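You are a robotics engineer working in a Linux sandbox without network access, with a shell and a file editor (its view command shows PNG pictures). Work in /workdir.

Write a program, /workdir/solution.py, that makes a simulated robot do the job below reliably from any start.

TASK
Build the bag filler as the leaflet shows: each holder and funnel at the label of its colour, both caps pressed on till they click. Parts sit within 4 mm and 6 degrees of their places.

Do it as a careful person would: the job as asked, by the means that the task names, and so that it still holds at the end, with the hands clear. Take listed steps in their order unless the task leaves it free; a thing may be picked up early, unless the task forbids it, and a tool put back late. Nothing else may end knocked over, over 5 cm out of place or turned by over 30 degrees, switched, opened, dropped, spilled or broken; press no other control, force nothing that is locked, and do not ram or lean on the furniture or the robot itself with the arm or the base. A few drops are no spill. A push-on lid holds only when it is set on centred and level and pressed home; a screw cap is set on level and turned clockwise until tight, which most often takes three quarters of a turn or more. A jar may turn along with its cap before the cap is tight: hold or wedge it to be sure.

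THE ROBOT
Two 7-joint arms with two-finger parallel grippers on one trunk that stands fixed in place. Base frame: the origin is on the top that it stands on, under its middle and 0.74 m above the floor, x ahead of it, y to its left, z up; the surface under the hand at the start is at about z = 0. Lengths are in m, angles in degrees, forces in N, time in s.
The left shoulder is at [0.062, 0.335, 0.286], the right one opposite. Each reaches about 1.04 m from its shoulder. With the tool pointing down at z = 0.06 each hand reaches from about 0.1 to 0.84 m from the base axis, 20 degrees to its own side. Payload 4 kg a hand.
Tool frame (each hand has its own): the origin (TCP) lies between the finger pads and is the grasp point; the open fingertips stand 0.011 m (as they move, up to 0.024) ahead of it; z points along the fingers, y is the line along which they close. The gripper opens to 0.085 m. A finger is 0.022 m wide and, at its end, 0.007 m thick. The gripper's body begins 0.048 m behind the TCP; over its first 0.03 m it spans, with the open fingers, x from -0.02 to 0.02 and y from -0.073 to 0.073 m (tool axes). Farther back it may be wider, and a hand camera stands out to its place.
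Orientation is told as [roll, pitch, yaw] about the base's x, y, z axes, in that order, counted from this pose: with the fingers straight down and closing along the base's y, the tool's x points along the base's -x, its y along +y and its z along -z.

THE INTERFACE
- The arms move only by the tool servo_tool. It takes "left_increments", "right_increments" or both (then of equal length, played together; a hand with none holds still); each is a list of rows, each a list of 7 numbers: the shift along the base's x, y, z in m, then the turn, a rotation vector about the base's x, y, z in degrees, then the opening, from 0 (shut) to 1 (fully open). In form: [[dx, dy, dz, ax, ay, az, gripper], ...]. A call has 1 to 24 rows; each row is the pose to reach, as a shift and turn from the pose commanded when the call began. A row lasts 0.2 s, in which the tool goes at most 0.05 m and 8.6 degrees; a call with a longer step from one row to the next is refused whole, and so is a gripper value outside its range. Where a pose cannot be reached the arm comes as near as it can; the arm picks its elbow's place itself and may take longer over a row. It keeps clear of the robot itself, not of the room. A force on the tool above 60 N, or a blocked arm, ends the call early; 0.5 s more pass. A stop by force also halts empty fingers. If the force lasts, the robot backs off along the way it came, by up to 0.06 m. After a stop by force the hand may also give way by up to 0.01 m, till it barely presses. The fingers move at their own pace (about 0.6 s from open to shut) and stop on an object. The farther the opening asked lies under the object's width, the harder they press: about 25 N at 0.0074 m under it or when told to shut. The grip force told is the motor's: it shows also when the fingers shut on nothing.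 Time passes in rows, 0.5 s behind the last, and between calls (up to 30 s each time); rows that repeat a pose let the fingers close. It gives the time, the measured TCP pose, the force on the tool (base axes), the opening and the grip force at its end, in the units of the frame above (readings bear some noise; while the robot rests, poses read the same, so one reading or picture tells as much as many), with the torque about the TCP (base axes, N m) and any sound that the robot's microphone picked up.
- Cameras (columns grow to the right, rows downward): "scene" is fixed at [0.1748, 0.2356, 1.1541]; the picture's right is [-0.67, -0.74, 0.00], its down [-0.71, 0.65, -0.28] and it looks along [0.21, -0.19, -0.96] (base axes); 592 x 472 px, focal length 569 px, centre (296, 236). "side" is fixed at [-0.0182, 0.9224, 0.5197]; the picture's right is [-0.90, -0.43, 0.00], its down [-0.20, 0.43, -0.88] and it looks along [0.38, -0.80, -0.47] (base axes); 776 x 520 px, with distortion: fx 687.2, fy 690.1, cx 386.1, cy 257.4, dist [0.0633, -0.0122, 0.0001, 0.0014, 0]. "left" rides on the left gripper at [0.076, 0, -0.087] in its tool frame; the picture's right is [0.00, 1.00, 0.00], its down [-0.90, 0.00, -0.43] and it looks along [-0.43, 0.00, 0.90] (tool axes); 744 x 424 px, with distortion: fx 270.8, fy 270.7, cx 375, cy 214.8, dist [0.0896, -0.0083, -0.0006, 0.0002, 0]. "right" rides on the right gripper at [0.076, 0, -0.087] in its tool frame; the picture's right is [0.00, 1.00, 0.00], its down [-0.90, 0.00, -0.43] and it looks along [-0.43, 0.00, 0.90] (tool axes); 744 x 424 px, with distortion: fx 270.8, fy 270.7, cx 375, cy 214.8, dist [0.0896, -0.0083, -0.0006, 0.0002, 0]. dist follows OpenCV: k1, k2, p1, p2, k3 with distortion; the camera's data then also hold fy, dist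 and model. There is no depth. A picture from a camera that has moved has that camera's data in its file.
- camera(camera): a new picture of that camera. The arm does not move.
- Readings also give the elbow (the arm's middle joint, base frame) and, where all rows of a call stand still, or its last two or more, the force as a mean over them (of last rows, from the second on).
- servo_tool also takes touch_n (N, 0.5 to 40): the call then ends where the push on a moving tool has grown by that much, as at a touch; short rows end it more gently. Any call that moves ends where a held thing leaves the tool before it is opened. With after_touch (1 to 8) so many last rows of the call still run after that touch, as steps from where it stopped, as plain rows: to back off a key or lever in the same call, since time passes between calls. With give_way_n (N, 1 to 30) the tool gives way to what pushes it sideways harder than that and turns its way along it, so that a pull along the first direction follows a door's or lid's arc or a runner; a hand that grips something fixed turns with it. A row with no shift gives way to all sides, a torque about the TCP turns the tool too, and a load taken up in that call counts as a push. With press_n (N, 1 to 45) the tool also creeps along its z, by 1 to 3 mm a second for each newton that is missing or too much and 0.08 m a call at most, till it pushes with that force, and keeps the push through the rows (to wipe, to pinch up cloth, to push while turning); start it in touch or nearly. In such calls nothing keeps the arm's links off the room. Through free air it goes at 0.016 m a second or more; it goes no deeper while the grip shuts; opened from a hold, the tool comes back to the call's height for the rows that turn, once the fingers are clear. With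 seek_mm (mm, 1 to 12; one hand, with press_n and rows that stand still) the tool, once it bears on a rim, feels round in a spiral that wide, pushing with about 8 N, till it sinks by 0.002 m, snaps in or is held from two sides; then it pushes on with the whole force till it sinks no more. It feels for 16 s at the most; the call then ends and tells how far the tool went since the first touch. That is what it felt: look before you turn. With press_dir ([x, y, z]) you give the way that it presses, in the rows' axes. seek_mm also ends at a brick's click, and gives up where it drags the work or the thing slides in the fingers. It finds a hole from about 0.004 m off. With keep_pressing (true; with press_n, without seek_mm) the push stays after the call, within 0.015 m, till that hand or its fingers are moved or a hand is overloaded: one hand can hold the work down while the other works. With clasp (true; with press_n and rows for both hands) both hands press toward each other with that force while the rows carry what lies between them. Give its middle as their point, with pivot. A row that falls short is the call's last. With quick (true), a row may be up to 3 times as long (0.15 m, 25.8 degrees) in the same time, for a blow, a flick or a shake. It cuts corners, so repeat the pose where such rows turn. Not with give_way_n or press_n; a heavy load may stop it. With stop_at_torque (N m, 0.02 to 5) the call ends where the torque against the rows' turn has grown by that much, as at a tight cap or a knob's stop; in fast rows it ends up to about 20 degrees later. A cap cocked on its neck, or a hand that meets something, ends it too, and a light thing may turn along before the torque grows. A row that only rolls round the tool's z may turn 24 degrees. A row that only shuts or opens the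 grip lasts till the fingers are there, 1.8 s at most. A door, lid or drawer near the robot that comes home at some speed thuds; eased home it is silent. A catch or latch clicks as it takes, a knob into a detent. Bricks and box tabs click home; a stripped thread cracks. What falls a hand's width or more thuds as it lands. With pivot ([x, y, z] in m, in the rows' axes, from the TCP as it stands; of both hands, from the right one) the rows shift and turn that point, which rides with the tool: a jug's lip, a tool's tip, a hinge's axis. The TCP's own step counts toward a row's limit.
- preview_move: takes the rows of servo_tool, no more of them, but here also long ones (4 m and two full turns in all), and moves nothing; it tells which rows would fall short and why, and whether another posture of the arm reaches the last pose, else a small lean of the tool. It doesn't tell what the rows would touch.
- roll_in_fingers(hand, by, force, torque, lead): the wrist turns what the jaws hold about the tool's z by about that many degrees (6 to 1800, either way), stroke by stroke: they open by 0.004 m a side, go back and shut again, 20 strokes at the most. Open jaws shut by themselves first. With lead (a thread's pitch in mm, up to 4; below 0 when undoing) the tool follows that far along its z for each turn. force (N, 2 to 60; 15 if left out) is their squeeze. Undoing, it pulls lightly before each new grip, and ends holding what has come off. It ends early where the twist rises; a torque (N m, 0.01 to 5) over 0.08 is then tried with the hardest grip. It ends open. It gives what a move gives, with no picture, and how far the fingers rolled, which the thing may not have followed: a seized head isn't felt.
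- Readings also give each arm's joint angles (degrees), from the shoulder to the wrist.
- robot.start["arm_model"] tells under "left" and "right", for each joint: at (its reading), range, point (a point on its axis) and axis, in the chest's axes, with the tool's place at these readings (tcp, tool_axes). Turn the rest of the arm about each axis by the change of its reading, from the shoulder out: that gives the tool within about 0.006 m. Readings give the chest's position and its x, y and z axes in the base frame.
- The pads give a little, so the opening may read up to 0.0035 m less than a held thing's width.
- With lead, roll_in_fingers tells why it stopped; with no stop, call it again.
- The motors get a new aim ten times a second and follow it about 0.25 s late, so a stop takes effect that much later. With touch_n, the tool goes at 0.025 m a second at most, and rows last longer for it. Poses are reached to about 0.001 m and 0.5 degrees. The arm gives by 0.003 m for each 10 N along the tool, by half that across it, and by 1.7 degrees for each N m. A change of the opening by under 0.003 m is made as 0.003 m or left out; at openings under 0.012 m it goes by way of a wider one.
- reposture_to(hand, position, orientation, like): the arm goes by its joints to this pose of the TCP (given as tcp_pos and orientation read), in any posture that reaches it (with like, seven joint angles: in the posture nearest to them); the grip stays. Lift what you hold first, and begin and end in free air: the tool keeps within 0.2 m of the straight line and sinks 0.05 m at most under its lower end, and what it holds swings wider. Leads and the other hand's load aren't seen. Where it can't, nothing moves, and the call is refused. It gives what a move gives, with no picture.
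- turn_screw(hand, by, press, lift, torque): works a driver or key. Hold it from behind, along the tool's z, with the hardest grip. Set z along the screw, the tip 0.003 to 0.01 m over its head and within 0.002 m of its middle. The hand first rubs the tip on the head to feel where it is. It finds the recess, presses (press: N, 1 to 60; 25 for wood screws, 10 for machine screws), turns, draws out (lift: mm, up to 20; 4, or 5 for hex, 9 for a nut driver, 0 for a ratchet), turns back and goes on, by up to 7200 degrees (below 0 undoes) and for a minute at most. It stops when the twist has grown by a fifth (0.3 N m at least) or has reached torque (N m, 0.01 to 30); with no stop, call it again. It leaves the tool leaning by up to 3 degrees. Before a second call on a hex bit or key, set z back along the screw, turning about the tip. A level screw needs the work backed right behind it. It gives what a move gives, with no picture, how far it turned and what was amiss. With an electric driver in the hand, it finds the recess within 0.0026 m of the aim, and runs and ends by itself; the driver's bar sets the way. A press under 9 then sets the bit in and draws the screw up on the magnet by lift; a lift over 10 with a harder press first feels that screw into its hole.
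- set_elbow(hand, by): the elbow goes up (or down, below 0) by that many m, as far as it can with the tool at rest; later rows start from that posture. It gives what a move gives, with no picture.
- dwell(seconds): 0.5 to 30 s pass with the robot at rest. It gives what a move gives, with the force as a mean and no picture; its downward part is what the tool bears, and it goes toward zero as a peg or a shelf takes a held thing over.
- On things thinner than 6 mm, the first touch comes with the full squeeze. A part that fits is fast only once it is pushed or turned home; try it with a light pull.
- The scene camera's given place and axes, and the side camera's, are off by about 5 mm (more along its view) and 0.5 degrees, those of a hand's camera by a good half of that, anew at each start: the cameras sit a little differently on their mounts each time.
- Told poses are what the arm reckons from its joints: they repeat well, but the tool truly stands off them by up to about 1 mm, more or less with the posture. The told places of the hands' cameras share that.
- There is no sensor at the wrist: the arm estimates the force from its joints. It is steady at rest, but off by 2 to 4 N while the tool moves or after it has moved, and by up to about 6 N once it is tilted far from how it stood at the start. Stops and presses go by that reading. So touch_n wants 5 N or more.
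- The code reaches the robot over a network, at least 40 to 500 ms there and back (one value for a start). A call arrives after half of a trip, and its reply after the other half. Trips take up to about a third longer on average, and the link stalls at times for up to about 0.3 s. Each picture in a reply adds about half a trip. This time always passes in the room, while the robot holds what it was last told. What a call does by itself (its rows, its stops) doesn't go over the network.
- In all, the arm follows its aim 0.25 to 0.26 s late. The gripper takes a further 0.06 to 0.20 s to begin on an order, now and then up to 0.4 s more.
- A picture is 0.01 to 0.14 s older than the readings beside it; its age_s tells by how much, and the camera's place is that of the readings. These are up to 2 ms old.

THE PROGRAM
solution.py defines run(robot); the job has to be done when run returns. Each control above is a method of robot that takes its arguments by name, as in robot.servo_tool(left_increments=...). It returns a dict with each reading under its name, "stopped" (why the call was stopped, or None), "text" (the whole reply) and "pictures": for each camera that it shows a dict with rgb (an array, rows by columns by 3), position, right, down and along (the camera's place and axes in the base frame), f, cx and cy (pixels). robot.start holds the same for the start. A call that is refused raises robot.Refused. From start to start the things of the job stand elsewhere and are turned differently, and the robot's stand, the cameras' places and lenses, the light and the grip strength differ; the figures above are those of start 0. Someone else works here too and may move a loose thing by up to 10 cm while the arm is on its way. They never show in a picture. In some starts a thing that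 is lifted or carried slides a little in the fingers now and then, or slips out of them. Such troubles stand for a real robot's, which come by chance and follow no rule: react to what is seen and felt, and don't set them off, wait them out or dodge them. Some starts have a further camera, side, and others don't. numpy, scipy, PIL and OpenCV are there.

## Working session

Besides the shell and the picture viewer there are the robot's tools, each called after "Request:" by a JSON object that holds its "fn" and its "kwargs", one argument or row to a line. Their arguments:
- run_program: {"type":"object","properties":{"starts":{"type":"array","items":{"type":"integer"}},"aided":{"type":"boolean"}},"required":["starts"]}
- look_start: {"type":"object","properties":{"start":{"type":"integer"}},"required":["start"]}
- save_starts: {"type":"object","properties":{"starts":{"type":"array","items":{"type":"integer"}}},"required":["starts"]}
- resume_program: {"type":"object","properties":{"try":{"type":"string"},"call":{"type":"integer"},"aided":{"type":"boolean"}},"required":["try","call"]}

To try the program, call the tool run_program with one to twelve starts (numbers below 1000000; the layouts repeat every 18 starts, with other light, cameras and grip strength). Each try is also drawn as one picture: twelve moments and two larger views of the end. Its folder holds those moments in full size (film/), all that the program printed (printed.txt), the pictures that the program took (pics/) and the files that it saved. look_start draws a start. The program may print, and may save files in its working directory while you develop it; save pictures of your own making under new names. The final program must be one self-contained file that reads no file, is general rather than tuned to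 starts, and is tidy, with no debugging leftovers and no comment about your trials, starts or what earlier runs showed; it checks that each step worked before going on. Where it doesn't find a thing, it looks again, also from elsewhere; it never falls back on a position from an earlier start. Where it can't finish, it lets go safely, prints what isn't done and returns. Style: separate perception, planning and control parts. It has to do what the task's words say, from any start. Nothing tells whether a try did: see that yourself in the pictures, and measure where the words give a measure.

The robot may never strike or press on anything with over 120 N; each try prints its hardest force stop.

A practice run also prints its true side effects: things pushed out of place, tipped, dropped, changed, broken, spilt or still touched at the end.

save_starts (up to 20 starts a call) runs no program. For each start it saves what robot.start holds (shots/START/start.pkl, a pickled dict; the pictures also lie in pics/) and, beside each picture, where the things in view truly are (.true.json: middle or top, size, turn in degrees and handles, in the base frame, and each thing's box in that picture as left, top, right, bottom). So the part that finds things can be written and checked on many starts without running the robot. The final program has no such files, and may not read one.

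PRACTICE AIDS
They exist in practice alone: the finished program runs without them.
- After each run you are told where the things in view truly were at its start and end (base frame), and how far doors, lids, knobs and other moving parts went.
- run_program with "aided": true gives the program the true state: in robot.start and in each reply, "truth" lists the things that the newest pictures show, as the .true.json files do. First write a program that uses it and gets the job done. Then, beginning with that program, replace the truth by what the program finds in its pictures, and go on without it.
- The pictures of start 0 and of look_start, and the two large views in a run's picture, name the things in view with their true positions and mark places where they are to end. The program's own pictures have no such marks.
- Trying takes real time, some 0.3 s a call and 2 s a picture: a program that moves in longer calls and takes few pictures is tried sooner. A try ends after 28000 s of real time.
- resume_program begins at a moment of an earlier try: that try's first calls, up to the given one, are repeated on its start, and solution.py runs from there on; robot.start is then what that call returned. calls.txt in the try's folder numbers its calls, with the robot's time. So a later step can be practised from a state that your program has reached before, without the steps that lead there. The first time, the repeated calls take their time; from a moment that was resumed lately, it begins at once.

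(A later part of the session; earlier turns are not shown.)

Request:
{"fn": "run_program", "kwargs": {
  "starts": [58,59,60,61,62,63]
}}

```text
start 58: the program ran to its end; ended at 1278 s after 572 calls; force stops 0; side effects: none; picture: runs/036_start58/film.png
truly, at the start (base frame, m): filler base middle [0.297, 0.222, 0.013], turned 34.0 degrees; upright middle [0.406, 0.673, 0.078], turned -91.0 degrees; upright middle [0.405, 0.598, 0.078], turned -91.0 degrees; funnel deck middle [0.333, 0.494, 0.021], turned -1.0 degrees; red bag holder middle [0.251, -0.277, 0.032], turned 17.0 degrees; red funnel middle [0.445, -0.13, 0.05], turned -90.0 degrees; stopper middle [0.377, -0.198, 0.047], turned 37.0 degrees; yellow bag holder middle [0.215, -0.058, 0.034], turned 163.0 degrees; yellow funnel middle [0.455, -0.26, 0.05], turned 4.0 degrees; stopper middle [0.114, -0.136, 0.013], turned 97.0 degrees; green bag holder middle [0.288, -0.148, 0.034], turned 54.0 degrees; green funnel middle [0.417, -0.045, 0.05], turned -113.0 degrees; stopper middle [0.526, -0.095, 0.039], turned -8.0 degrees; locking cap middle [0.316, 0.621, 0.018], turned -173.0 degrees; locking cap middle [0.328, 0.563, 0.018], turned -136.0 degrees; funnel board middle [0.35, -0.13, 0.012], turned -90.0 degrees
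truly, at the end (base frame, m): filler base middle [0.297, 0.222, 0.013], turned 34.0 degrees; upright middle [0.183, 0.145, 0.076], turned -146.0 degrees; upright middle [0.412, 0.299, 0.076], turned -146.0 degrees; funnel deck middle [0.297, 0.222, 0.129], turned 34.0 degrees; red bag holder middle [0.231, 0.178, 0.044], turned 34.0 degrees; red funnel middle [0.231, 0.178, 0.132], turned -86.0 degrees; stopper middle [0.231, 0.178, 0.16], turned 56.0 degrees; yellow bag holder middle [0.297, 0.223, 0.044], turned -146.0 degrees; yellow funnel middle [0.298, 0.223, 0.132], turned 53.0 degrees; stopper middle [0.364, 0.266, 0.16], turned -41.0 degrees; green bag holder middle [0.363, 0.267, 0.044], turned -146.0 degrees; green funnel middle [0.364, 0.267, 0.132], turned -79.0 degrees; stopper middle [0.298, 0.223, 0.16], turned 8.0 degrees; locking cap middle [0.183, 0.145, 0.144], turned 89.0 degrees; locking cap middle [0.412, 0.299, 0.144], turned 167.0 degrees; filler frame board middle [0.335, 0.579, 0.011], turned -91.0 degrees
Setback: the stopper has slipped out of the right hand.
The bag filler is built.

start 59: the program ran to its end; ended at 1557 s after 694 calls; force stops 0; side effects: none; picture: runs/036_start59/film.png
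truly, at the start (base frame, m): filler base middle [0.351, 0.056, 0.013], turned -90.0 degrees; upright middle [0.446, 0.523, 0.078], turned -88.0 degrees; upright middle [0.448, 0.448, 0.078], turned -88.0 degrees; funnel deck middle [0.381, 0.341, 0.021], turned 2.0 degrees; red bag holder middle [0.295, -0.458, 0.018], turned 178.0 degrees; red funnel middle [0.445, -0.28, 0.05], turned -90.0 degrees; stopper middle [0.365, -0.275, 0.047], turned -74.0 degrees; yellow bag holder middle [0.306, -0.16, 0.034], turned -40.0 degrees; yellow funnel middle [0.454, -0.455, 0.023], turned 13.0 degrees; stopper middle [0.31, -0.26, 0.047], turned 2.0 degrees; green bag holder middle [0.226, -0.286, 0.034], turned -135.0 degrees; green funnel middle [0.47, -0.17, 0.05], turned 162.0 degrees; stopper middle [0.299, -0.362, 0.047], turned 149.0 degrees; locking cap middle [0.374, 0.472, 0.018], turned 98.0 degrees; locking cap middle [0.33, 0.44, 0.018], turned -88.0 degrees; filler leaflet middle [0.62, 0.05, 0.133], turned -90.0 degrees
truly, at the end (base frame, m): filler base middle [0.351, 0.056, 0.013], turned -90.0 degrees; upright middle [0.353, -0.082, 0.076], turned -90.0 degrees; upright middle [0.351, 0.194, 0.076], turned -90.0 degrees; funnel deck middle [0.352, 0.056, 0.129], turned -89.0 degrees; red bag holder middle [0.351, 0.136, 0.044], turned -89.0 degrees; red funnel middle [0.352, 0.137, 0.132], turned -30.0 degrees; stopper middle [0.353, 0.056, 0.16], turned -55.0 degrees; yellow bag holder middle [0.351, 0.056, 0.044], turned -89.0 degrees; yellow funnel middle [0.353, 0.057, 0.132], turned 122.0 degrees; stopper middle [0.353, -0.023, 0.16], turned 39.0 degrees; green bag holder middle [0.352, -0.024, 0.044], turned -89.0 degrees; green funnel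 middle [0.353, -0.023, 0.132], turned -170.0 degrees; stopper middle [0.351, 0.137, 0.16], turned -102.0 degrees; locking cap middle [0.353, -0.082, 0.145], turned 26.0 degrees; locking cap middle [0.351, 0.194, 0.144], turned -144.0 degrees; funnel board middle [0.35, -0.28, 0.012], turned -90.0 degrees
The bag filler is built.

start 60: the program ran to its end; ended at 1285 s after 561 calls; force stops 0; side effects: none; picture: runs/036_start60/film.png
truly, at the start (base frame, m): filler base middle [0.29, 0.108, 0.013], turned -89.0 degrees; upright middle [0.393, 0.573, 0.078], turned -85.0 degrees; upright middle [0.4, 0.498, 0.078], turned -85.0 degrees; funnel deck middle [0.34, 0.387, 0.021], turned 5.0 degrees; red bag holder middle [0.174, -0.362, 0.031], turned 14.0 degrees; red funnel middle [0.468, -0.242, 0.05], turned -172.0 degrees; stopper middle [0.301, -0.159, 0.047], turned 156.0 degrees; yellow bag holder middle [0.233, -0.128, 0.034], turned -147.0 degrees; yellow funnel middle [0.31, -0.356, 0.05], turned -80.0 degrees; stopper middle [0.322, -0.288, 0.047], turned -75.0 degrees; green bag holder middle [0.177, -0.258, 0.032], turned -129.0 degrees; green funnel middle [0.451, -0.099, 0.05], turned 0.0 degrees; stopper middle [0.384, -0.153, 0.047], turned 179.0 degrees; locking cap middle [0.32, 0.546, 0.018], turned 41.0 degrees; locking cap middle [0.373, 0.457, 0.018], turned -95.0 degrees; funnel board middle [0.35, -0.23, 0.012], turned -90.0 degrees
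truly, at the end (base frame, m): filler base middle [0.29, 0.108, 0.013], turned -89.0 degrees; upright middle [0.292, -0.03, 0.076], turned -89.0 degrees; upright middle [0.288, 0.246, 0.076], turned -89.0 degrees; funnel deck middle [0.291, 0.107, 0.129], turned -89.0 degrees; red bag holder middle [0.29, 0.188, 0.044], turned -89.0 degrees; red funnel middle [0.29, 0.188, 0.132], turned -134.0 degrees; stopper middle [0.292, 0.028, 0.16], turned -172.0 degrees; yellow bag holder middle [0.29, 0.108, 0.044], turned -89.0 degrees; yellow funnel middle [0.291, 0.108, 0.132], turned -19.0 degrees; stopper middle [0.289, 0.188, 0.16], turned -28.0 degrees; green bag holder middle [0.291, 0.028, 0.044], turned -89.0 degrees; green funnel middle [0.292, 0.028, 0.132], turned 29.0 degrees; stopper middle [0.291, 0.108, 0.16], turned -147.0 degrees; locking cap middle [0.292, -0.03, 0.144], turned -140.0 degrees; locking cap middle [0.288, 0.246, 0.144], turned -141.0 degrees; filler frame board middle [0.332, 0.472, 0.011], turned -85.0 degrees
Setback: the cap has slipped out of the left hand.
Setback: the cap doesn't sit right in its place.
The bag filler is built.

start 61: the program ran to its end; ended at 1579 s after 691 calls; force stops 0; side effects: none; picture: runs/036_start61/film.png
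truly, at the start (base frame, m): filler base middle [0.27, 0.104, 0.013], turned -93.0 degrees; upright middle [0.365, 0.52, 0.078], turned -91.0 degrees; upright middle [0.364, 0.445, 0.078], turned -91.0 degrees; funnel deck middle [0.292, 0.341, 0.021], turned -1.0 degrees; red bag holder middle [0.223, -0.351, 0.034], turned 137.0 degrees; red funnel middle [0.446, -0.178, 0.05], turned 75.0 degrees; stopper middle [0.326, -0.215, 0.047], turned 12.0 degrees; yellow bag holder middle [0.198, -0.126, 0.034], turned -23.0 degrees; yellow funnel middle [0.381, -0.406, 0.023], turned -130.0 degrees; stopper middle [0.285, -0.098, 0.047], turned 0.0 degrees; green bag holder middle [0.212, -0.234, 0.034], turned -63.0 degrees; green funnel middle [0.415, -0.097, 0.05], turned 3.0 degrees; stopper middle [0.123, -0.195, 0.039], turned 167.0 degrees; locking cap middle [0.261, 0.576, 0.011], turned -175.0 degrees; locking cap middle [0.136, 0.503, 0.018], turned -36.0 degrees; filler leaflet middle [0.57, 0.1, 0.133], turned -90.0 degrees
truly, at the end (base frame, m): filler base middle [0.27, 0.104, 0.013], turned -93.0 degrees; upright middle [0.263, -0.033, 0.076], turned -93.0 degrees; upright middle [0.278, 0.242, 0.076], turned -93.0 degrees; funnel deck middle [0.271, 0.104, 0.129], turned -93.0 degrees; red bag holder middle [0.275, 0.185, 0.044], turned -93.0 degrees; red funnel middle [0.276, 0.184, 0.132], turned 99.0 degrees; stopper middle [0.271, 0.105, 0.16], turned 30.0 degrees; yellow bag holder middle [0.271, 0.105, 0.044], turned -93.0 degrees; yellow funnel middle [0.271, 0.105, 0.132], turned -23.0 degrees; stopper middle [0.267, 0.026, 0.16], turned -7.0 degrees; green bag holder middle [0.266, 0.024, 0.044], turned 87.0 degrees; green funnel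 middle [0.267, 0.025, 0.132], turned 30.0 degrees; stopper middle [0.275, 0.184, 0.16], turned -152.0 degrees; locking cap middle [0.263, -0.033, 0.144], turned -40.0 degrees; locking cap middle [0.278, 0.242, 0.144], turned -121.0 degrees; filler frame board middle [0.293, 0.426, 0.011], turned -91.0 degrees
The bag filler is built.

start 62: the program ran to its end; ended at 1578 s after 646 calls; force stops 0; side effects: none; picture: runs/036_start62/film.png
truly, at the start (base frame, m): filler base middle [0.321, 0.104, 0.013], turned -23.0 degrees; upright middle [0.511, 0.514, 0.078], turned -93.0 degrees; upright middle [0.507, 0.439, 0.078], turned -93.0 degrees; funnel deck middle [0.431, 0.338, 0.021], turned -3.0 degrees; red bag holder middle [0.239, -0.373, 0.034], turned -112.0 degrees; red funnel middle [0.437, -0.253, 0.05], turned -124.0 degrees; stopper middle [0.248, -0.31, 0.047], turned -177.0 degrees; yellow bag holder middle [0.222, -0.203, 0.034], turned 12.0 degrees; yellow funnel middle [0.411, -0.413, 0.05], turned -30.0 degrees; stopper middle [0.336, -0.312, 0.047], turned 32.0 degrees; green bag holder middle [0.2, -0.302, 0.034], turned -86.0 degrees; green funnel middle [0.332, -0.212, 0.05], turned 18.0 degrees; stopper middle [0.323, -0.4, 0.047], turned 20.0 degrees; locking cap middle [0.232, 0.427, 0.01], turned -43.0 degrees; locking cap middle [0.387, 0.456, 0.018], turned 26.0 degrees; filler leaflet middle [0.62, 0.05, 0.133], turned -90.0 degrees
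truly, at the end (base frame, m): filler base middle [0.321, 0.104, 0.013], turned -23.0 degrees; upright middle [0.194, 0.158, 0.076], turned 157.0 degrees; upright middle [0.448, 0.05, 0.076], turned 157.0 degrees; funnel deck middle [0.321, 0.103, 0.129], turned -23.0 degrees; red bag holder middle [0.248, 0.136, 0.044], turned -23.0 degrees; red funnel middle [0.247, 0.134, 0.132], turned -71.0 degrees; stopper middle [0.322, 0.104, 0.16], turned -122.0 degrees; yellow bag holder middle [0.321, 0.104, 0.044], turned -23.0 degrees; yellow funnel middle [0.322, 0.104, 0.132], turned 20.0 degrees; stopper middle [0.395, 0.072, 0.16], turned 73.0 degrees; green bag holder middle [0.394, 0.072, 0.044], turned -23.0 degrees; green funnel middle [0.395, 0.071, 0.132], turned 39.0 degrees; stopper middle [0.248, 0.135, 0.16], turned 105.0 degrees; locking cap middle [0.194, 0.157, 0.145], turned -130.0 degrees; locking cap middle [0.447, 0.049, 0.145], turned -28.0 degrees; funnel board middle [0.31, -0.295, 0.012], turned -86.0 degrees
The bag filler is built.

start 63: the program ran to its end; ended at 1342 s after 548 calls; force stops 0; side effects: none; picture: runs/036_start63/film.png
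truly, at the start (base frame, m): filler base middle [0.317, 0.277, 0.013], turned 6.0 degrees; upright middle [0.391, 0.616, 0.078], turned -103.0 degrees; upright middle [0.374, 0.543, 0.078], turned -103.0 degrees; funnel deck middle [0.282, 0.457, 0.021], turned -13.0 degrees; red bag holder middle [0.248, -0.183, 0.034], turned -97.0 degrees; red funnel middle [0.412, -0.068, 0.05], turned 22.0 degrees; stopper middle [0.183, -0.178, 0.047], turned 162.0 degrees; yellow bag holder middle [0.236, 0.028, 0.034], turned -92.0 degrees; yellow funnel middle [0.48, -0.191, 0.05], turned -150.0 degrees; stopper middle [0.277, -0.082, 0.047], turned 58.0 degrees; green bag holder middle [0.201, -0.079, 0.034], turned 43.0 degrees; green funnel middle [0.471, 0.054, 0.05], turned -103.0 degrees; stopper middle [0.301, -0.145, 0.047], turned -178.0 degrees; locking cap middle [0.233, 0.679, 0.018], turned 177.0 degrees; locking cap middle [0.262, 0.559, 0.018], turned -137.0 degrees; funnel board middle [0.343, -0.064, 0.012], turned -92.0 degrees
truly, at the end (base frame, m): filler base middle [0.317, 0.277, 0.013], turned 6.0 degrees; upright middle [0.18, 0.263, 0.076], turned -174.0 degrees; upright middle [0.455, 0.291, 0.076], turned -174.0 degrees; funnel deck middle [0.318, 0.277, 0.129], turned 6.0 degrees; red bag holder middle [0.238, 0.269, 0.044], turned 6.0 degrees; red funnel middle [0.239, 0.269, 0.132], turned 44.0 degrees; stopper middle [0.397, 0.286, 0.16], turned -132.0 degrees; yellow bag holder middle [0.317, 0.277, 0.044], turned 6.0 degrees; yellow funnel middle [0.318, 0.278, 0.132], turned -103.0 degrees; stopper middle [0.238, 0.27, 0.16], turned 94.0 degrees; green bag holder middle [0.397, 0.286, 0.044], turned -174.0 degrees; green funnel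 middle [0.397, 0.286, 0.132], turned -76.0 degrees; stopper middle [0.318, 0.278, 0.16], turned -129.0 degrees; locking cap middle [0.455, 0.291, 0.144], turned 98.0 degrees; locking cap middle [0.18, 0.263, 0.145], turned 137.0 degrees; filler frame board middle [0.301, 0.54, 0.011], turned -103.0 degrees
Setback: the holder is not as it was seen before.
Setback: the right arm found no way.
The bag filler is built.
```

View /workdir/runs/036_start60/film.png

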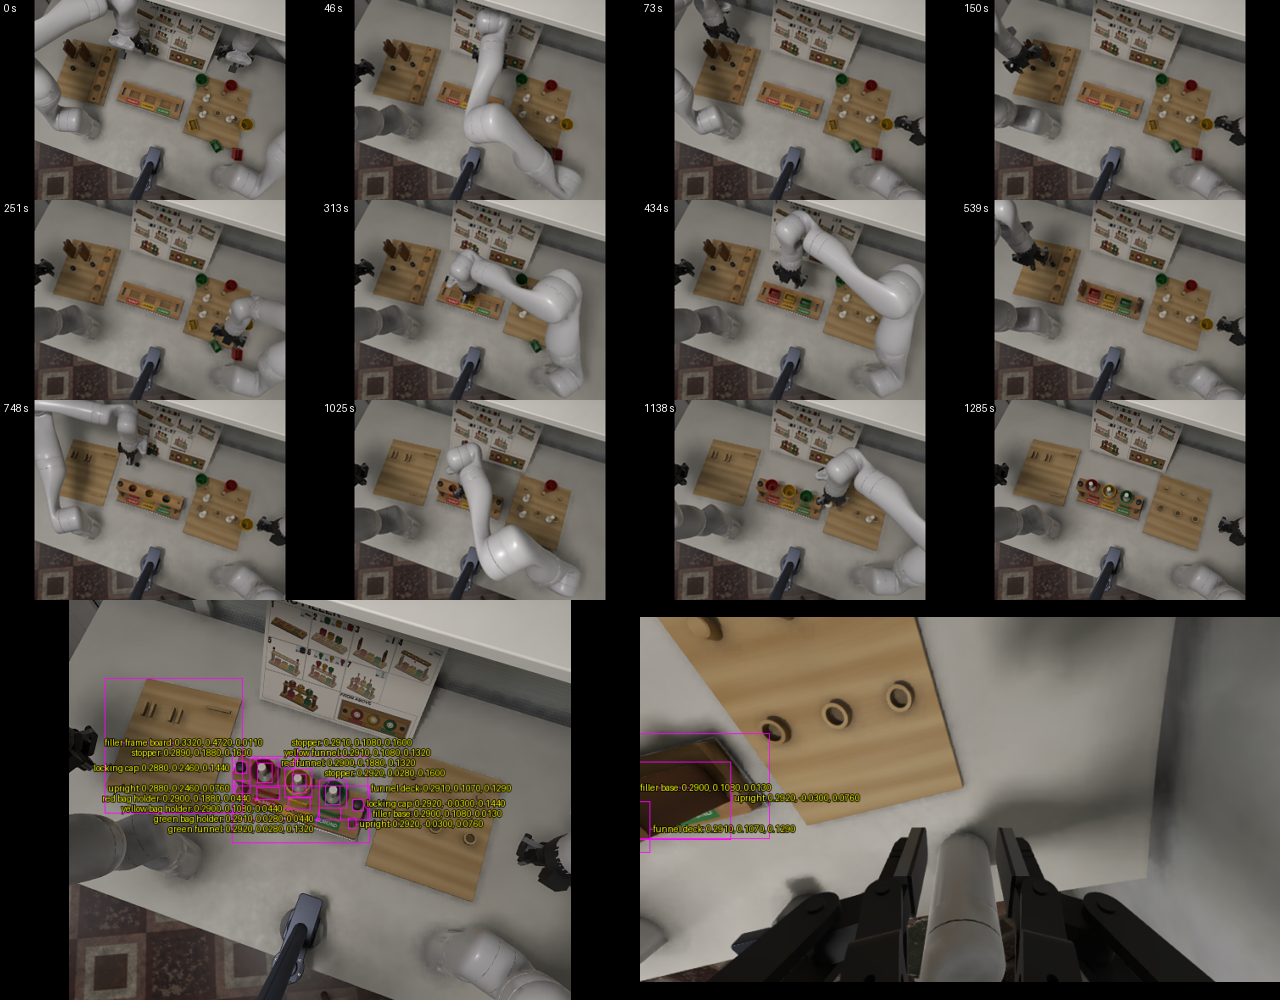

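Request:
{"fn": "run_program", "kwargs": {
  "starts": [64,66,67,68,69,70]
}}

```text
start 64: the program ran to its end; ended at 1795 s after 836 calls; force stops 0; side effects: none; picture: runs/037_start64/film.png
truly, at the start (base frame, m): filler base middle [0.236, 0.051, 0.013], turned -85.0 degrees; upright middle [0.367, 0.478, 0.078], turned -91.0 degrees; upright middle [0.366, 0.403, 0.078], turned -91.0 degrees; funnel deck middle [0.294, 0.3, 0.021], turned -1.0 degrees; red bag holder middle [0.17, -0.429, 0.032], turned -78.0 degrees; red funnel middle [0.395, -0.28, 0.05], turned -90.0 degrees; stopper middle [0.256, -0.219, 0.047], turned -126.0 degrees; yellow bag holder middle [0.174, -0.177, 0.034], turned -172.0 degrees; yellow funnel middle [0.358, -0.456, 0.023], turned 122.0 degrees; stopper middle [0.532, -0.327, 0.013], turned 128.0 degrees; green bag holder middle [0.18, -0.293, 0.034], turned 87.0 degrees; green funnel middle [0.352, -0.197, 0.05], turned 93.0 degrees; stopper middle [0.247, -0.35, 0.047], turned -48.0 degrees; locking cap middle [0.206, 0.52, 0.018], turned 82.0 degrees; locking cap middle [0.312, 0.421, 0.018], turned 1.0 degrees; filler leaflet middle [0.573, 0.028, 0.133], turned -90.0 degrees
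truly, at the end (base frame, m): filler base middle [0.236, 0.051, 0.013], turned -85.0 degrees; upright middle [0.25, -0.087, 0.076], turned -85.0 degrees; upright middle [0.224, 0.188, 0.076], turned -85.0 degrees; funnel deck middle [0.237, 0.051, 0.129], turned 95.0 degrees; red bag holder middle [0.229, 0.131, 0.044], turned 95.0 degrees; red funnel middle [0.23, 0.131, 0.132], turned -38.0 degrees; stopper middle [0.244, -0.029, 0.16], turned -164.0 degrees; yellow bag holder middle [0.236, 0.05, 0.044], turned 95.0 degrees; yellow funnel middle [0.238, 0.052, 0.132], turned -161.0 degrees; stopper middle [0.23, 0.131, 0.16], turned 165.0 degrees; green bag holder middle [0.244, -0.029, 0.044], turned -85.0 degrees; green funnel middle [0.245, -0.029, 0.132], turned 86.0 degrees; stopper middle [0.238, 0.053, 0.16], turned 26.0 degrees; locking cap middle [0.25, -0.087, 0.144], turned -43.0 degrees; locking cap middle [0.224, 0.188, 0.145], turned -53.0 degrees; funnel board middle [0.3, -0.28, 0.012], turned -90.0 degrees
Setback: the holder can't be reached with the fingers.
The bag filler is built.

start 66: the program ran to its end; ended at 1363 s after 582 calls; force stops 0; side effects: none; picture: runs/037_start66/film.png
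truly, at the start (base frame, m): filler base middle [0.297, 0.141, 0.013], turned 123.0 degrees; upright middle [0.412, 0.586, 0.078], turned -89.0 degrees; upright middle [0.414, 0.511, 0.078], turned -89.0 degrees; funnel deck middle [0.346, 0.405, 0.021], turned 1.0 degrees; red bag holder middle [0.25, -0.235, 0.034], turned 22.0 degrees; red funnel middle [0.471, -0.193, 0.05], turned -157.0 degrees; stopper middle [0.384, -0.074, 0.047], turned 176.0 degrees; yellow bag holder middle [0.269, -0.078, 0.034], turned 156.0 degrees; yellow funnel middle [0.466, -0.289, 0.05], turned -23.0 degrees; stopper middle [0.304, -0.295, 0.047], turned 79.0 degrees; green bag holder middle [0.227, -0.165, 0.034], turned -144.0 degrees; green funnel middle [0.445, -0.092, 0.05], turned -90.0 degrees; stopper middle [0.379, -0.291, 0.047], turned -49.0 degrees; locking cap middle [0.267, 0.614, 0.018], turned 84.0 degrees; locking cap middle [0.167, 0.489, 0.011], turned 102.0 degrees; filler leaflet middle [0.62, 0.15, 0.133], turned -90.0 degrees
truly, at the end (base frame, m): filler base middle [0.297, 0.141, 0.013], turned 123.0 degrees; upright middle [0.372, 0.026, 0.076], turned -57.0 degrees; upright middle [0.223, 0.258, 0.076], turned -57.0 degrees; funnel deck middle [0.298, 0.142, 0.129], turned -57.0 degrees; red bag holder middle [0.341, 0.074, 0.044], turned 123.0 degrees; red funnel middle [0.342, 0.075, 0.132], turned -126.0 degrees; stopper middle [0.342, 0.074, 0.16], turned -178.0 degrees; yellow bag holder middle [0.298, 0.141, 0.044], turned 123.0 degrees; yellow funnel middle [0.299, 0.142, 0.132], turned 39.0 degrees; stopper middle [0.299, 0.143, 0.16], turned 126.0 degrees; green bag holder middle [0.255, 0.209, 0.044], turned -57.0 degrees; green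 funnel middle [0.255, 0.209, 0.132], turned -69.0 degrees; stopper middle [0.255, 0.209, 0.16], turned 13.0 degrees; locking cap middle [0.223, 0.258, 0.144], turned 1.0 degrees; locking cap middle [0.373, 0.026, 0.145], turned 93.0 degrees; filler frame board middle [0.344, 0.49, 0.011], turned -89.0 degrees
Setback: the holder is not as it was seen before.
Setback: the cap has slipped out of the left hand.
The bag filler is built.

start 67: the program ran to its end; ended at 1551 s after 783 calls; force stops 0; side effects: none; picture: runs/037_start67/film.png
truly, at the start (base frame, m): filler base middle [0.285, 0.113, 0.013], turned 178.0 degrees; upright middle [0.361, 0.539, 0.078], turned -91.0 degrees; upright middle [0.359, 0.464, 0.078], turned -91.0 degrees; funnel deck middle [0.287, 0.36, 0.021], turned -1.0 degrees; red bag holder middle [0.157, -0.382, 0.032], turned 144.0 degrees; red funnel middle [0.484, -0.224, 0.023], turned 149.0 degrees; stopper middle [0.28, -0.176, 0.047], turned -33.0 degrees; yellow bag holder middle [0.156, -0.13, 0.034], turned 148.0 degrees; yellow funnel middle [0.35, -0.332, 0.05], turned 155.0 degrees; stopper middle [0.256, -0.267, 0.047], turned 94.0 degrees; green bag holder middle [0.134, -0.254, 0.034], turned 18.0 degrees; green funnel middle [0.376, -0.145, 0.05], turned -89.0 degrees; stopper middle [0.226, -0.345, 0.047], turned -25.0 degrees; locking cap middle [0.132, 0.56, 0.018], turned 113.0 degrees; locking cap middle [0.188, 0.419, 0.018], turned 179.0 degrees; filler leaflet middle [0.57, 0.1, 0.133], turned -90.0 degrees
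truly, at the end (base frame, m): filler base middle [0.285, 0.113, 0.013], turned 178.0 degrees; upright middle [0.147, 0.118, 0.076], turned 177.0 degrees; upright middle [0.423, 0.107, 0.076], turned 178.0 degrees; funnel deck middle [0.285, 0.113, 0.129], turned -2.0 degrees; red bag holder middle [0.366, 0.109, 0.044], turned -2.0 degrees; red funnel middle [0.365, 0.11, 0.132], turned 177.0 degrees; stopper middle [0.286, 0.113, 0.16], turned -17.0 degrees; yellow bag holder middle [0.285, 0.113, 0.044], turned 177.0 degrees; yellow funnel middle [0.285, 0.113, 0.132], turned -147.0 degrees; stopper middle [0.205, 0.117, 0.16], turned 155.0 degrees; green bag holder middle [0.205, 0.116, 0.044], turned -2.0 degrees; green funnel middle [0.205, 0.117, 0.132], turned -48.0 degrees; stopper middle [0.365, 0.11, 0.16], turned 32.0 degrees; locking cap middle [0.423, 0.107, 0.145], turned 10.0 degrees; locking cap middle [0.147, 0.118, 0.145], turned 86.0 degrees; filler frame board middle [0.289, 0.445, 0.011], turned -91.0 degrees
The bag filler is built.

start 68: the program ran to its end; ended at 2920 s after 1206 calls; force stops 0; side effects: none; picture: runs/037_start68/film.png
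truly, at the start (base frame, m): filler base middle [0.324, 0.136, 0.013], turned 14.0 degrees; upright middle [0.39, 0.581, 0.078], turned -84.0 degrees; upright middle [0.397, 0.506, 0.078], turned -84.0 degrees; funnel deck middle [0.338, 0.395, 0.021], turned 6.0 degrees; red bag holder middle [0.197, -0.319, 0.034], turned 130.0 degrees; red funnel middle [0.445, -0.21, 0.05], turned -90.0 degrees; stopper middle [0.265, -0.308, 0.047], turned -113.0 degrees; yellow bag holder middle [0.229, -0.085, 0.034], turned 38.0 degrees; yellow funnel middle [0.383, -0.287, 0.05], turned 171.0 degrees; stopper middle [0.589, -0.189, 0.013], turned -54.0 degrees; green bag holder middle [0.221, -0.228, 0.034], turned -123.0 degrees; green funnel middle [0.445, -0.122, 0.05], turned -90.0 degrees; stopper middle [0.296, -0.186, 0.047], turned -42.0 degrees; locking cap middle [0.202, 0.579, 0.018], turned 109.0 degrees; locking cap middle [0.328, 0.526, 0.018], turned 158.0 degrees; funnel board middle [0.35, -0.211, 0.012], turned -90.0 degrees
truly, at the end (base frame, m): filler base middle [0.231, 0.113, 0.013], turned 15.0 degrees; upright middle [0.39, 0.581, 0.078], turned -84.0 degrees; upright middle [0.397, 0.506, 0.078], turned -84.0 degrees; funnel deck middle [0.338, 0.395, 0.021], turned 6.0 degrees; red bag holder middle [0.232, 0.114, 0.044], turned 15.0 degrees; red funnel middle [0.445, -0.21, 0.05], turned -90.0 degrees; stopper middle [0.265, -0.308, 0.047], turned -113.0 degrees; yellow bag holder middle [0.308, 0.134, 0.044], turned -165.0 degrees; yellow funnel middle [0.383, -0.287, 0.05], turned 171.0 degrees; stopper middle [0.589, -0.189, 0.013], turned -54.0 degrees; green bag holder middle [0.276, -0.033, 0.026], turned 179.0 degrees; green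 funnel middle [0.445, -0.122, 0.05], turned -90.0 degrees; stopper middle [0.296, -0.186, 0.047], turned -42.0 degrees; locking cap middle [0.202, 0.579, 0.018], turned 109.0 degrees; locking cap middle [0.328, 0.526, 0.018], turned 158.0 degrees; filler frame board middle [0.329, 0.479, 0.011], turned -84.0 degrees
Setback: the place for the yellow holder is not where it was.
Setback: the place for the yellow holder is not where it was.
Setback: the place for the green holder is not where it was.
Setback: the place for the green holder is not where it was.
Setback: the place for the green holder is not where it was.
Setback: the green holder would not go in.
Setback: the green holder would not go in.
Setback: the place for the green holder is not where it was.
Setback: the place for the green holder is not where it was.
Setback: the green holder would not go in.
Setback: the place for the green holder is not where it was.
Setback: the green holder would not go in.
Setback: the place for the green holder is not where it was.
Setback: the green holder would not go in.
Setback: the place for the green holder is not where it was.
Setback: the green holder would not go in.
Setback: the green holder would not go in.
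Setback: the green holder would not go in.
Setback: the green holder would not go in.
Giving up: there have been too many setbacks in a row.
Not in place: green holder, first upright, second upright, deck, first cap, second cap, red funnel, yellow funnel, green funnel, stopper of the red funnel, stopper of the yellow funnel, stopper of the green funnel.

start 69: the program ran to its end; ended at 1529 s after 649 calls; force stops 0; side effects: none; picture: runs/037_start69/film.png
truly, at the start (base frame, m): filler base middle [0.412, -0.002, 0.013], turned 80.0 degrees; upright middle [0.399, 0.471, 0.078], turned -86.0 degrees; upright middle [0.404, 0.396, 0.078], turned -86.0 degrees; funnel deck middle [0.341, 0.286, 0.021], turned 4.0 degrees; red bag holder middle [0.274, -0.446, 0.034], turned 116.0 degrees; red funnel middle [0.445, -0.33, 0.05], turned -90.0 degrees; stopper middle [0.308, -0.239, 0.047], turned -168.0 degrees; yellow bag holder middle [0.24, -0.242, 0.034], turned -90.0 degrees; yellow funnel middle [0.456, -0.464, 0.05], turned -55.0 degrees; stopper middle [0.272, -0.305, 0.047], turned -60.0 degrees; green bag holder middle [0.204, -0.33, 0.034], turned 34.0 degrees; green funnel middle [0.445, -0.242, 0.05], turned -90.0 degrees; stopper middle [0.379, -0.386, 0.047], turned -120.0 degrees; locking cap middle [0.275, 0.441, 0.018], turned -124.0 degrees; locking cap middle [0.333, 0.403, 0.018], turned -82.0 degrees; filler leaflet middle [0.62, 0.0, 0.133], turned -90.0 degrees
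truly, at the end (base frame, m): filler base middle [0.412, -0.002, 0.013], turned 80.0 degrees; upright middle [0.389, -0.138, 0.076], turned -100.0 degrees; upright middle [0.436, 0.134, 0.076], turned -100.0 degrees; funnel deck middle [0.413, -0.002, 0.129], turned -100.0 degrees; red bag holder middle [0.399, -0.081, 0.044], turned -100.0 degrees; red funnel middle [0.4, -0.081, 0.132], turned -55.0 degrees; stopper middle [0.399, -0.081, 0.16], turned -161.0 degrees; yellow bag holder middle [0.413, -0.002, 0.044], turned 80.0 degrees; yellow funnel middle [0.414, -0.001, 0.132], turned -6.0 degrees; stopper middle [0.414, -0.001, 0.16], turned -10.0 degrees; green bag holder middle [0.426, 0.077, 0.044], turned -100.0 degrees; green funnel middle [0.427, 0.078, 0.132], turned -50.0 degrees; stopper middle [0.427, 0.079, 0.16], turned -33.0 degrees; locking cap middle [0.389, -0.138, 0.144], turned 152.0 degrees; locking cap middle [0.436, 0.134, 0.144], turned -124.0 degrees; funnel board middle [0.35, -0.33, 0.012], turned -90.0 degrees
The bag filler is built.

start 70: the program ran to its end; ended at 1193 s after 572 calls; force stops 0; side effects: none; picture: runs/037_start70/film.png
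truly, at the start (base frame, m): filler base middle [0.357, 0.148, 0.013], turned -121.0 degrees; upright middle [0.402, 0.579, 0.078], turned -91.0 degrees; upright middle [0.401, 0.504, 0.078], turned -91.0 degrees; funnel deck middle [0.329, 0.401, 0.021], turned -1.0 degrees; red bag holder middle [0.259, -0.274, 0.034], turned -92.0 degrees; red funnel middle [0.357, -0.207, 0.05], turned 89.0 degrees; stopper middle [0.182, -0.321, 0.047], turned 63.0 degrees; yellow bag holder middle [0.247, -0.082, 0.034], turned -92.0 degrees; yellow funnel middle [0.437, -0.302, 0.05], turned 58.0 degrees; stopper middle [0.28, -0.188, 0.047], turned -135.0 degrees; green bag holder middle [0.208, -0.152, 0.034], turned 83.0 degrees; green funnel middle [0.426, -0.102, 0.05], turned -88.0 degrees; stopper middle [0.36, -0.11, 0.047], turned 34.0 degrees; locking cap middle [0.258, 0.614, 0.018], turned 76.0 degrees; locking cap middle [0.325, 0.463, 0.018], turned -167.0 degrees; filler leaflet middle [0.62, 0.15, 0.133], turned -90.0 degrees
truly, at the end (base frame, m): filler base middle [0.357, 0.148, 0.013], turned -121.0 degrees; upright middle [0.286, 0.029, 0.076], turned -121.0 degrees; upright middle [0.428, 0.266, 0.076], turned -121.0 degrees; funnel deck middle [0.358, 0.147, 0.129], turned -121.0 degrees; red bag holder middle [0.398, 0.217, 0.044], turned 59.0 degrees; red funnel middle [0.4, 0.215, 0.132], turned 134.0 degrees; stopper middle [0.4, 0.216, 0.16], turned -133.0 degrees; yellow bag holder middle [0.357, 0.148, 0.044], turned -121.0 degrees; yellow funnel middle [0.358, 0.148, 0.132], turned 116.0 degrees; stopper middle [0.358, 0.148, 0.16], turned -102.0 degrees; green bag holder middle [0.315, 0.08, 0.044], turned 59.0 degrees; green funnel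 middle [0.316, 0.079, 0.132], turned -88.0 degrees; stopper middle [0.316, 0.079, 0.16], turned 37.0 degrees; locking cap middle [0.286, 0.029, 0.145], turned -26.0 degrees; locking cap middle [0.428, 0.266, 0.144], turned 148.0 degrees; filler frame board middle [0.33, 0.486, 0.011], turned -91.0 degrees
The bag filler is built.
```

```bash
cd /workdir; cat tools/cams.py; ls runs/037_start68/pics | head -70 | tr '\n' ' '; grep camera runs/037_start68/calls.txt | sed -n 24,60p | awk '{printf "%s@%s ",$1,$2}'; cat src/20_view.py | sed -n 60,169p
```

```text
import json,glob,sys,numpy as np
r=sys.argv[1];lo,hi=int(sys.argv[2]),int(sys.argv[3])
calls=[l.split() for l in open(f'/workdir/runs/{r}/calls.txt')]
cams=[c for c in calls if c[3]=='camera']
fs=sorted(f for f in glob.glob(f'/workdir/runs/{r}/pics/*.json') if '/000_' not in f)
for c,f in zip(cams,fs):
    d=json.load(open(f));p=np.array(d['position']);a=np.array(d['along'])
    if lo<=int(c[0])<=hi: print(c[0],c[1],f.split('/')[-1][:-5],p.round(2),(p-a*p[2]/a[2]).round(2)[:2])
000_left.json 000_left.png 000_right.json 000_right.png 000_scene.json 000_scene.png 000_side.json 000_side.png 001_left.json 001_left.png 002_right.json 002_right.png 014_right.json 014_right.png 016_right.json 016_right.png 019_right.json 019_right.png 021_right.json 021_right.png 023_right.json 023_right.png 026_right.json 026_right.png 028_right.json 028_right.png 031_right.json 031_right.png 033_right.json 033_right.png 039_left.json 039_left.png 041_left.json 041_left.png 044_left.json 044_left.png 046_left.json 046_left.png 048_left.json 048_left.png 051_left.json 051_left.png 053_left.json 053_left.png 056_left.json 056_left.png 058_left.json 058_left.png 066_left.json 066_left.png 069_left.json 069_left.png 071_left.json 071_left.png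 078_right.json 078_right.png 080_right.json 080_right.png 083_right.json 083_right.png 091_right.json 091_right.png 093_right.json 093_right.png 095_right.json 095_right.png 098_right.json 098_right.png 1001_left.json 1001_left.png 62@145.0 64@149.1 66@153.2 72@200.2 74@204.4 76@208.8 78@213.0 81@238.7 83@242.9 85@247.1 87@251.3 90@265.9 92@270.2 94@274.9 98@282.1 101@301.5 104@307.1 109@317.1 112@325.2 118@333.8 129@357.5 131@361.2 133@365.1 139@377.4 142@382.9 147@393.0 150@401.2 156@410.2 161@424.1 163@427.9 165@431.7 173@454.4 176@459.7 186@494.4 197@520.9 203@529.5 205@534.9         edges = edge_maps(shades)
        maps = [*edges, *material_maps(shades, edges.max(0))]
        return (255 * np.array(maps) * self.open_pixels).astype(np.uint8)

    def project(self, points):
        """Pixel places (column, row) of points; far off the picture for those that the camera cannot face."""
        x, y, depth = np.moveaxis(carry(inverse(self.pose), points), -1, 0)
        ahead = depth > 0.55 * np.hypot(x, y)
        depth = np.where(ahead, depth, 1.0)
        x, y = np.where(ahead, x / depth, -2.0), np.where(ahead, y / depth, -2.0)
        k1, k2, p1, p2, k3 = self.lens
        square = x * x + y * y
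        radial = 1 + square * (k1 + square * (k2 + square * k3))
        return np.stack([x * radial + 2 * p1 * x * y + p2 * (square + 2 * x * x),
                         y * radial + p1 * (square + 2 * y * y) + 2 * p2 * x * y], -1) * self.focal + self.centre

    def framed(self, pixels, border=4):
        return ((pixels > border) & (pixels < np.array(self.rgb.shape[1::-1]) - 1 - border)).all(-1)

    def past_gripper(self, points, margin=0.002):
        """Which points the hand's own fingers leave in sight."""
        rays, middles = points.reshape(-1, 3) - self.eye, carry(self.tool, self.gripper[:, :3]) - self.eye
        lengths = np.linalg.norm(rays, axis=1, keepdims=True)
        along = rays / lengths @ middles.T
        depth = (self.gripper[:, 3] + margin) ** 2 - (middles ** 2).sum(1) + along ** 2
        hidden = (depth > 0) & (along - np.sqrt(np.maximum(depth, 0)) < lengths)
        return ~hidden.any(1).reshape(points.shape[:-1])

    @cached_property
    def open_pixels(self):
        """A mask of the pixels that look past the gripper."""
        rows, columns = self.rgb.shape[:2]
        pixels = np.stack(np.meshgrid(np.arange(1.5, columns, 4), np.arange(1.5, rows, 4)), -1)
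        rays = cv2.undistortPoints(((pixels - self.centre) / self.focal).reshape(-1, 1, 2), np.eye(3), self.lens)
        far = carry(self.pose, np.insert(rays[:, 0], 2, 1.0, axis=1)).reshape(*pixels.shape[:2], 3)
        mask = cv2.resize(self.past_gripper(far).astype(np.uint8), (columns, rows), interpolation=cv2.INTER_NEAREST)
        return cv2.erode(mask, np.ones((5, 5)), borderValue=0)

    def lookup(self, image, points):
        """The image's values where the points show, and whether they show at all."""
        pixels = self.project(points)
        return sample(image, pixels), sample(self.open_pixels, pixels) > 0

    def material_at(self, material, points):
        values, shown = self.lookup(self.layers[DIRECTIONS + MATERIALS.index(material)], points)
        return values / 255, shown


def ramp(values, zero, one):
    return np.clip((values - zero) / (one - zero), 0, 1)


def material_maps(shades, edges):
    """How much each pixel looks like each of the materials."""
    red, green, blue = cv2.split(cv2.GaussianBlur(shades, (0, 0), 0.8))
    warm, sallow, light = red - green, green - blue, np.maximum(red, green)
    grey = ramp(np.hypot(warm, 0.6 * sallow), 0.15, 0.07)
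    ruddy = warm - 0.7 * sallow
    reds, yellows = ramp(ruddy, 0.23, 0.38), ramp(sallow - warm, 0.3, 0.55) * ramp(warm, 0, 0.12)
    greens, blacks = ramp(warm, -0.06, -0.2) * ramp(sallow, 0.05, 0.2), grey * ramp(light, -0.6, -1)
    browns = np.maximum(ramp(light, -0.45, -0.8) * ramp(warm, 0.18, 0.28),
                        ramp(ruddy, 0.06, 0.12) * ramp(warm, 0.1, 0.16))
    browns *= (1 - reds) * (1 - yellows)
    whites = grey * ramp(light, -0.9, -0.55) * ramp(cv2.GaussianBlur(edges, (0, 0), 3), 0.03, 0.25)
    return reds, yellows, greens, browns, blacks, whites


def edge_maps(shades):
    """For each direction across an edge, how clearly such an edge runs at or next to each pixel."""
    smooth = cv2.GaussianBlur(np.logaddexp(shades, np.float32(-2)), (0, 0), 0.9)
    across, down = (cv2.Sobel(smooth, -1, dx, 1 - dx, scale=1 / 8) for dx in (1, 0))
    total, even, skew = (cv2.GaussianBlur(cv2.transform(product, np.ones((1, 3))), (0, 0), 0.9) for product in (
        across ** 2 + down ** 2, across ** 2 - down ** 2, 2 * across * down))
    strength = np.sqrt(np.hypot(even, skew))
    ridge = np.maximum(strength - cv2.GaussianBlur(strength, (0, 0), 2.5), 0) ** 2
    clear = ridge / (ridge + 0.012 ** 2)
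    angles = 2 * np.pi * np.arange(DIRECTIONS, dtype=np.float32) / DIRECTIONS
    aligned = [np.maximum(even * np.cos(angle) + skew * np.sin(angle), 0) / (total + 1e-9) for angle in angles]
    return np.array([cv2.GaussianBlur(cv2.dilate(clear * share ** 2, np.ones((3, 3))), (0, 0), 1) for share in aligned])


def direction_of(normals):
    """Which of the edge maps holds edges with these normals (column, row)."""
    return np.round(np.arctan2(normals[..., 1], normals[..., 0]) / np.pi * DIRECTIONS).astype(int) % DIRECTIONS


def sample(image, pixels):
    """The image's values at pixel places of any shape; zero outside."""
    flat = pixels.reshape(-1, 2).astype(np.float32)
    padded = np.resize(flat, (len(flat) // 512 + 1, 512, 2))
    values = cv2.remap(image, padded, None, cv2.INTER_LINEAR).reshape(-1, *image.shape[2:])
    return values[:len(flat)].reshape(pixels.shape[:-1] + image.shape[2:])


def ground_grid(xs, ys, z=0.0):
    return np.stack(np.broadcast_arrays(xs[:, None], ys[None], z), -1)


def find_wall(views, outward, span):
    """How far out the table meets a wall: a long straight step from light to dark. None if none shows."""
    offsets, along = np.arange(*span, 0.003), np.arange(-0.9, 0.9, 0.01)
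    points = offsets[:, None, None] * outward + along[:, None] * np.cross(Z, outward)
    support = np.zeros((len(offsets) - 9, len(along)), bool)
    for view in views:
        shades, shown = view.lookup(view.shades(), points)
        runs = np.lib.stride_tricks.sliding_window_view(np.where(shown, shades.mean(-1), np.nan), 10, axis=0)
        step = runs[..., :4].min(-1) - runs[..., 6:].max(-1)
        support |= (step > 0.1) & (np.ptp(runs[..., :4], axis=-1) < step) & (np.ptp(shades[:-9], axis=-1) < 0.3)
    lengths = ndimage.uniform_filter1d(support.sum(1) * 0.01, 3)
    return offsets[np.argmax(lengths)] + 0.0135 if lengths.max() > 0.1 else None
```

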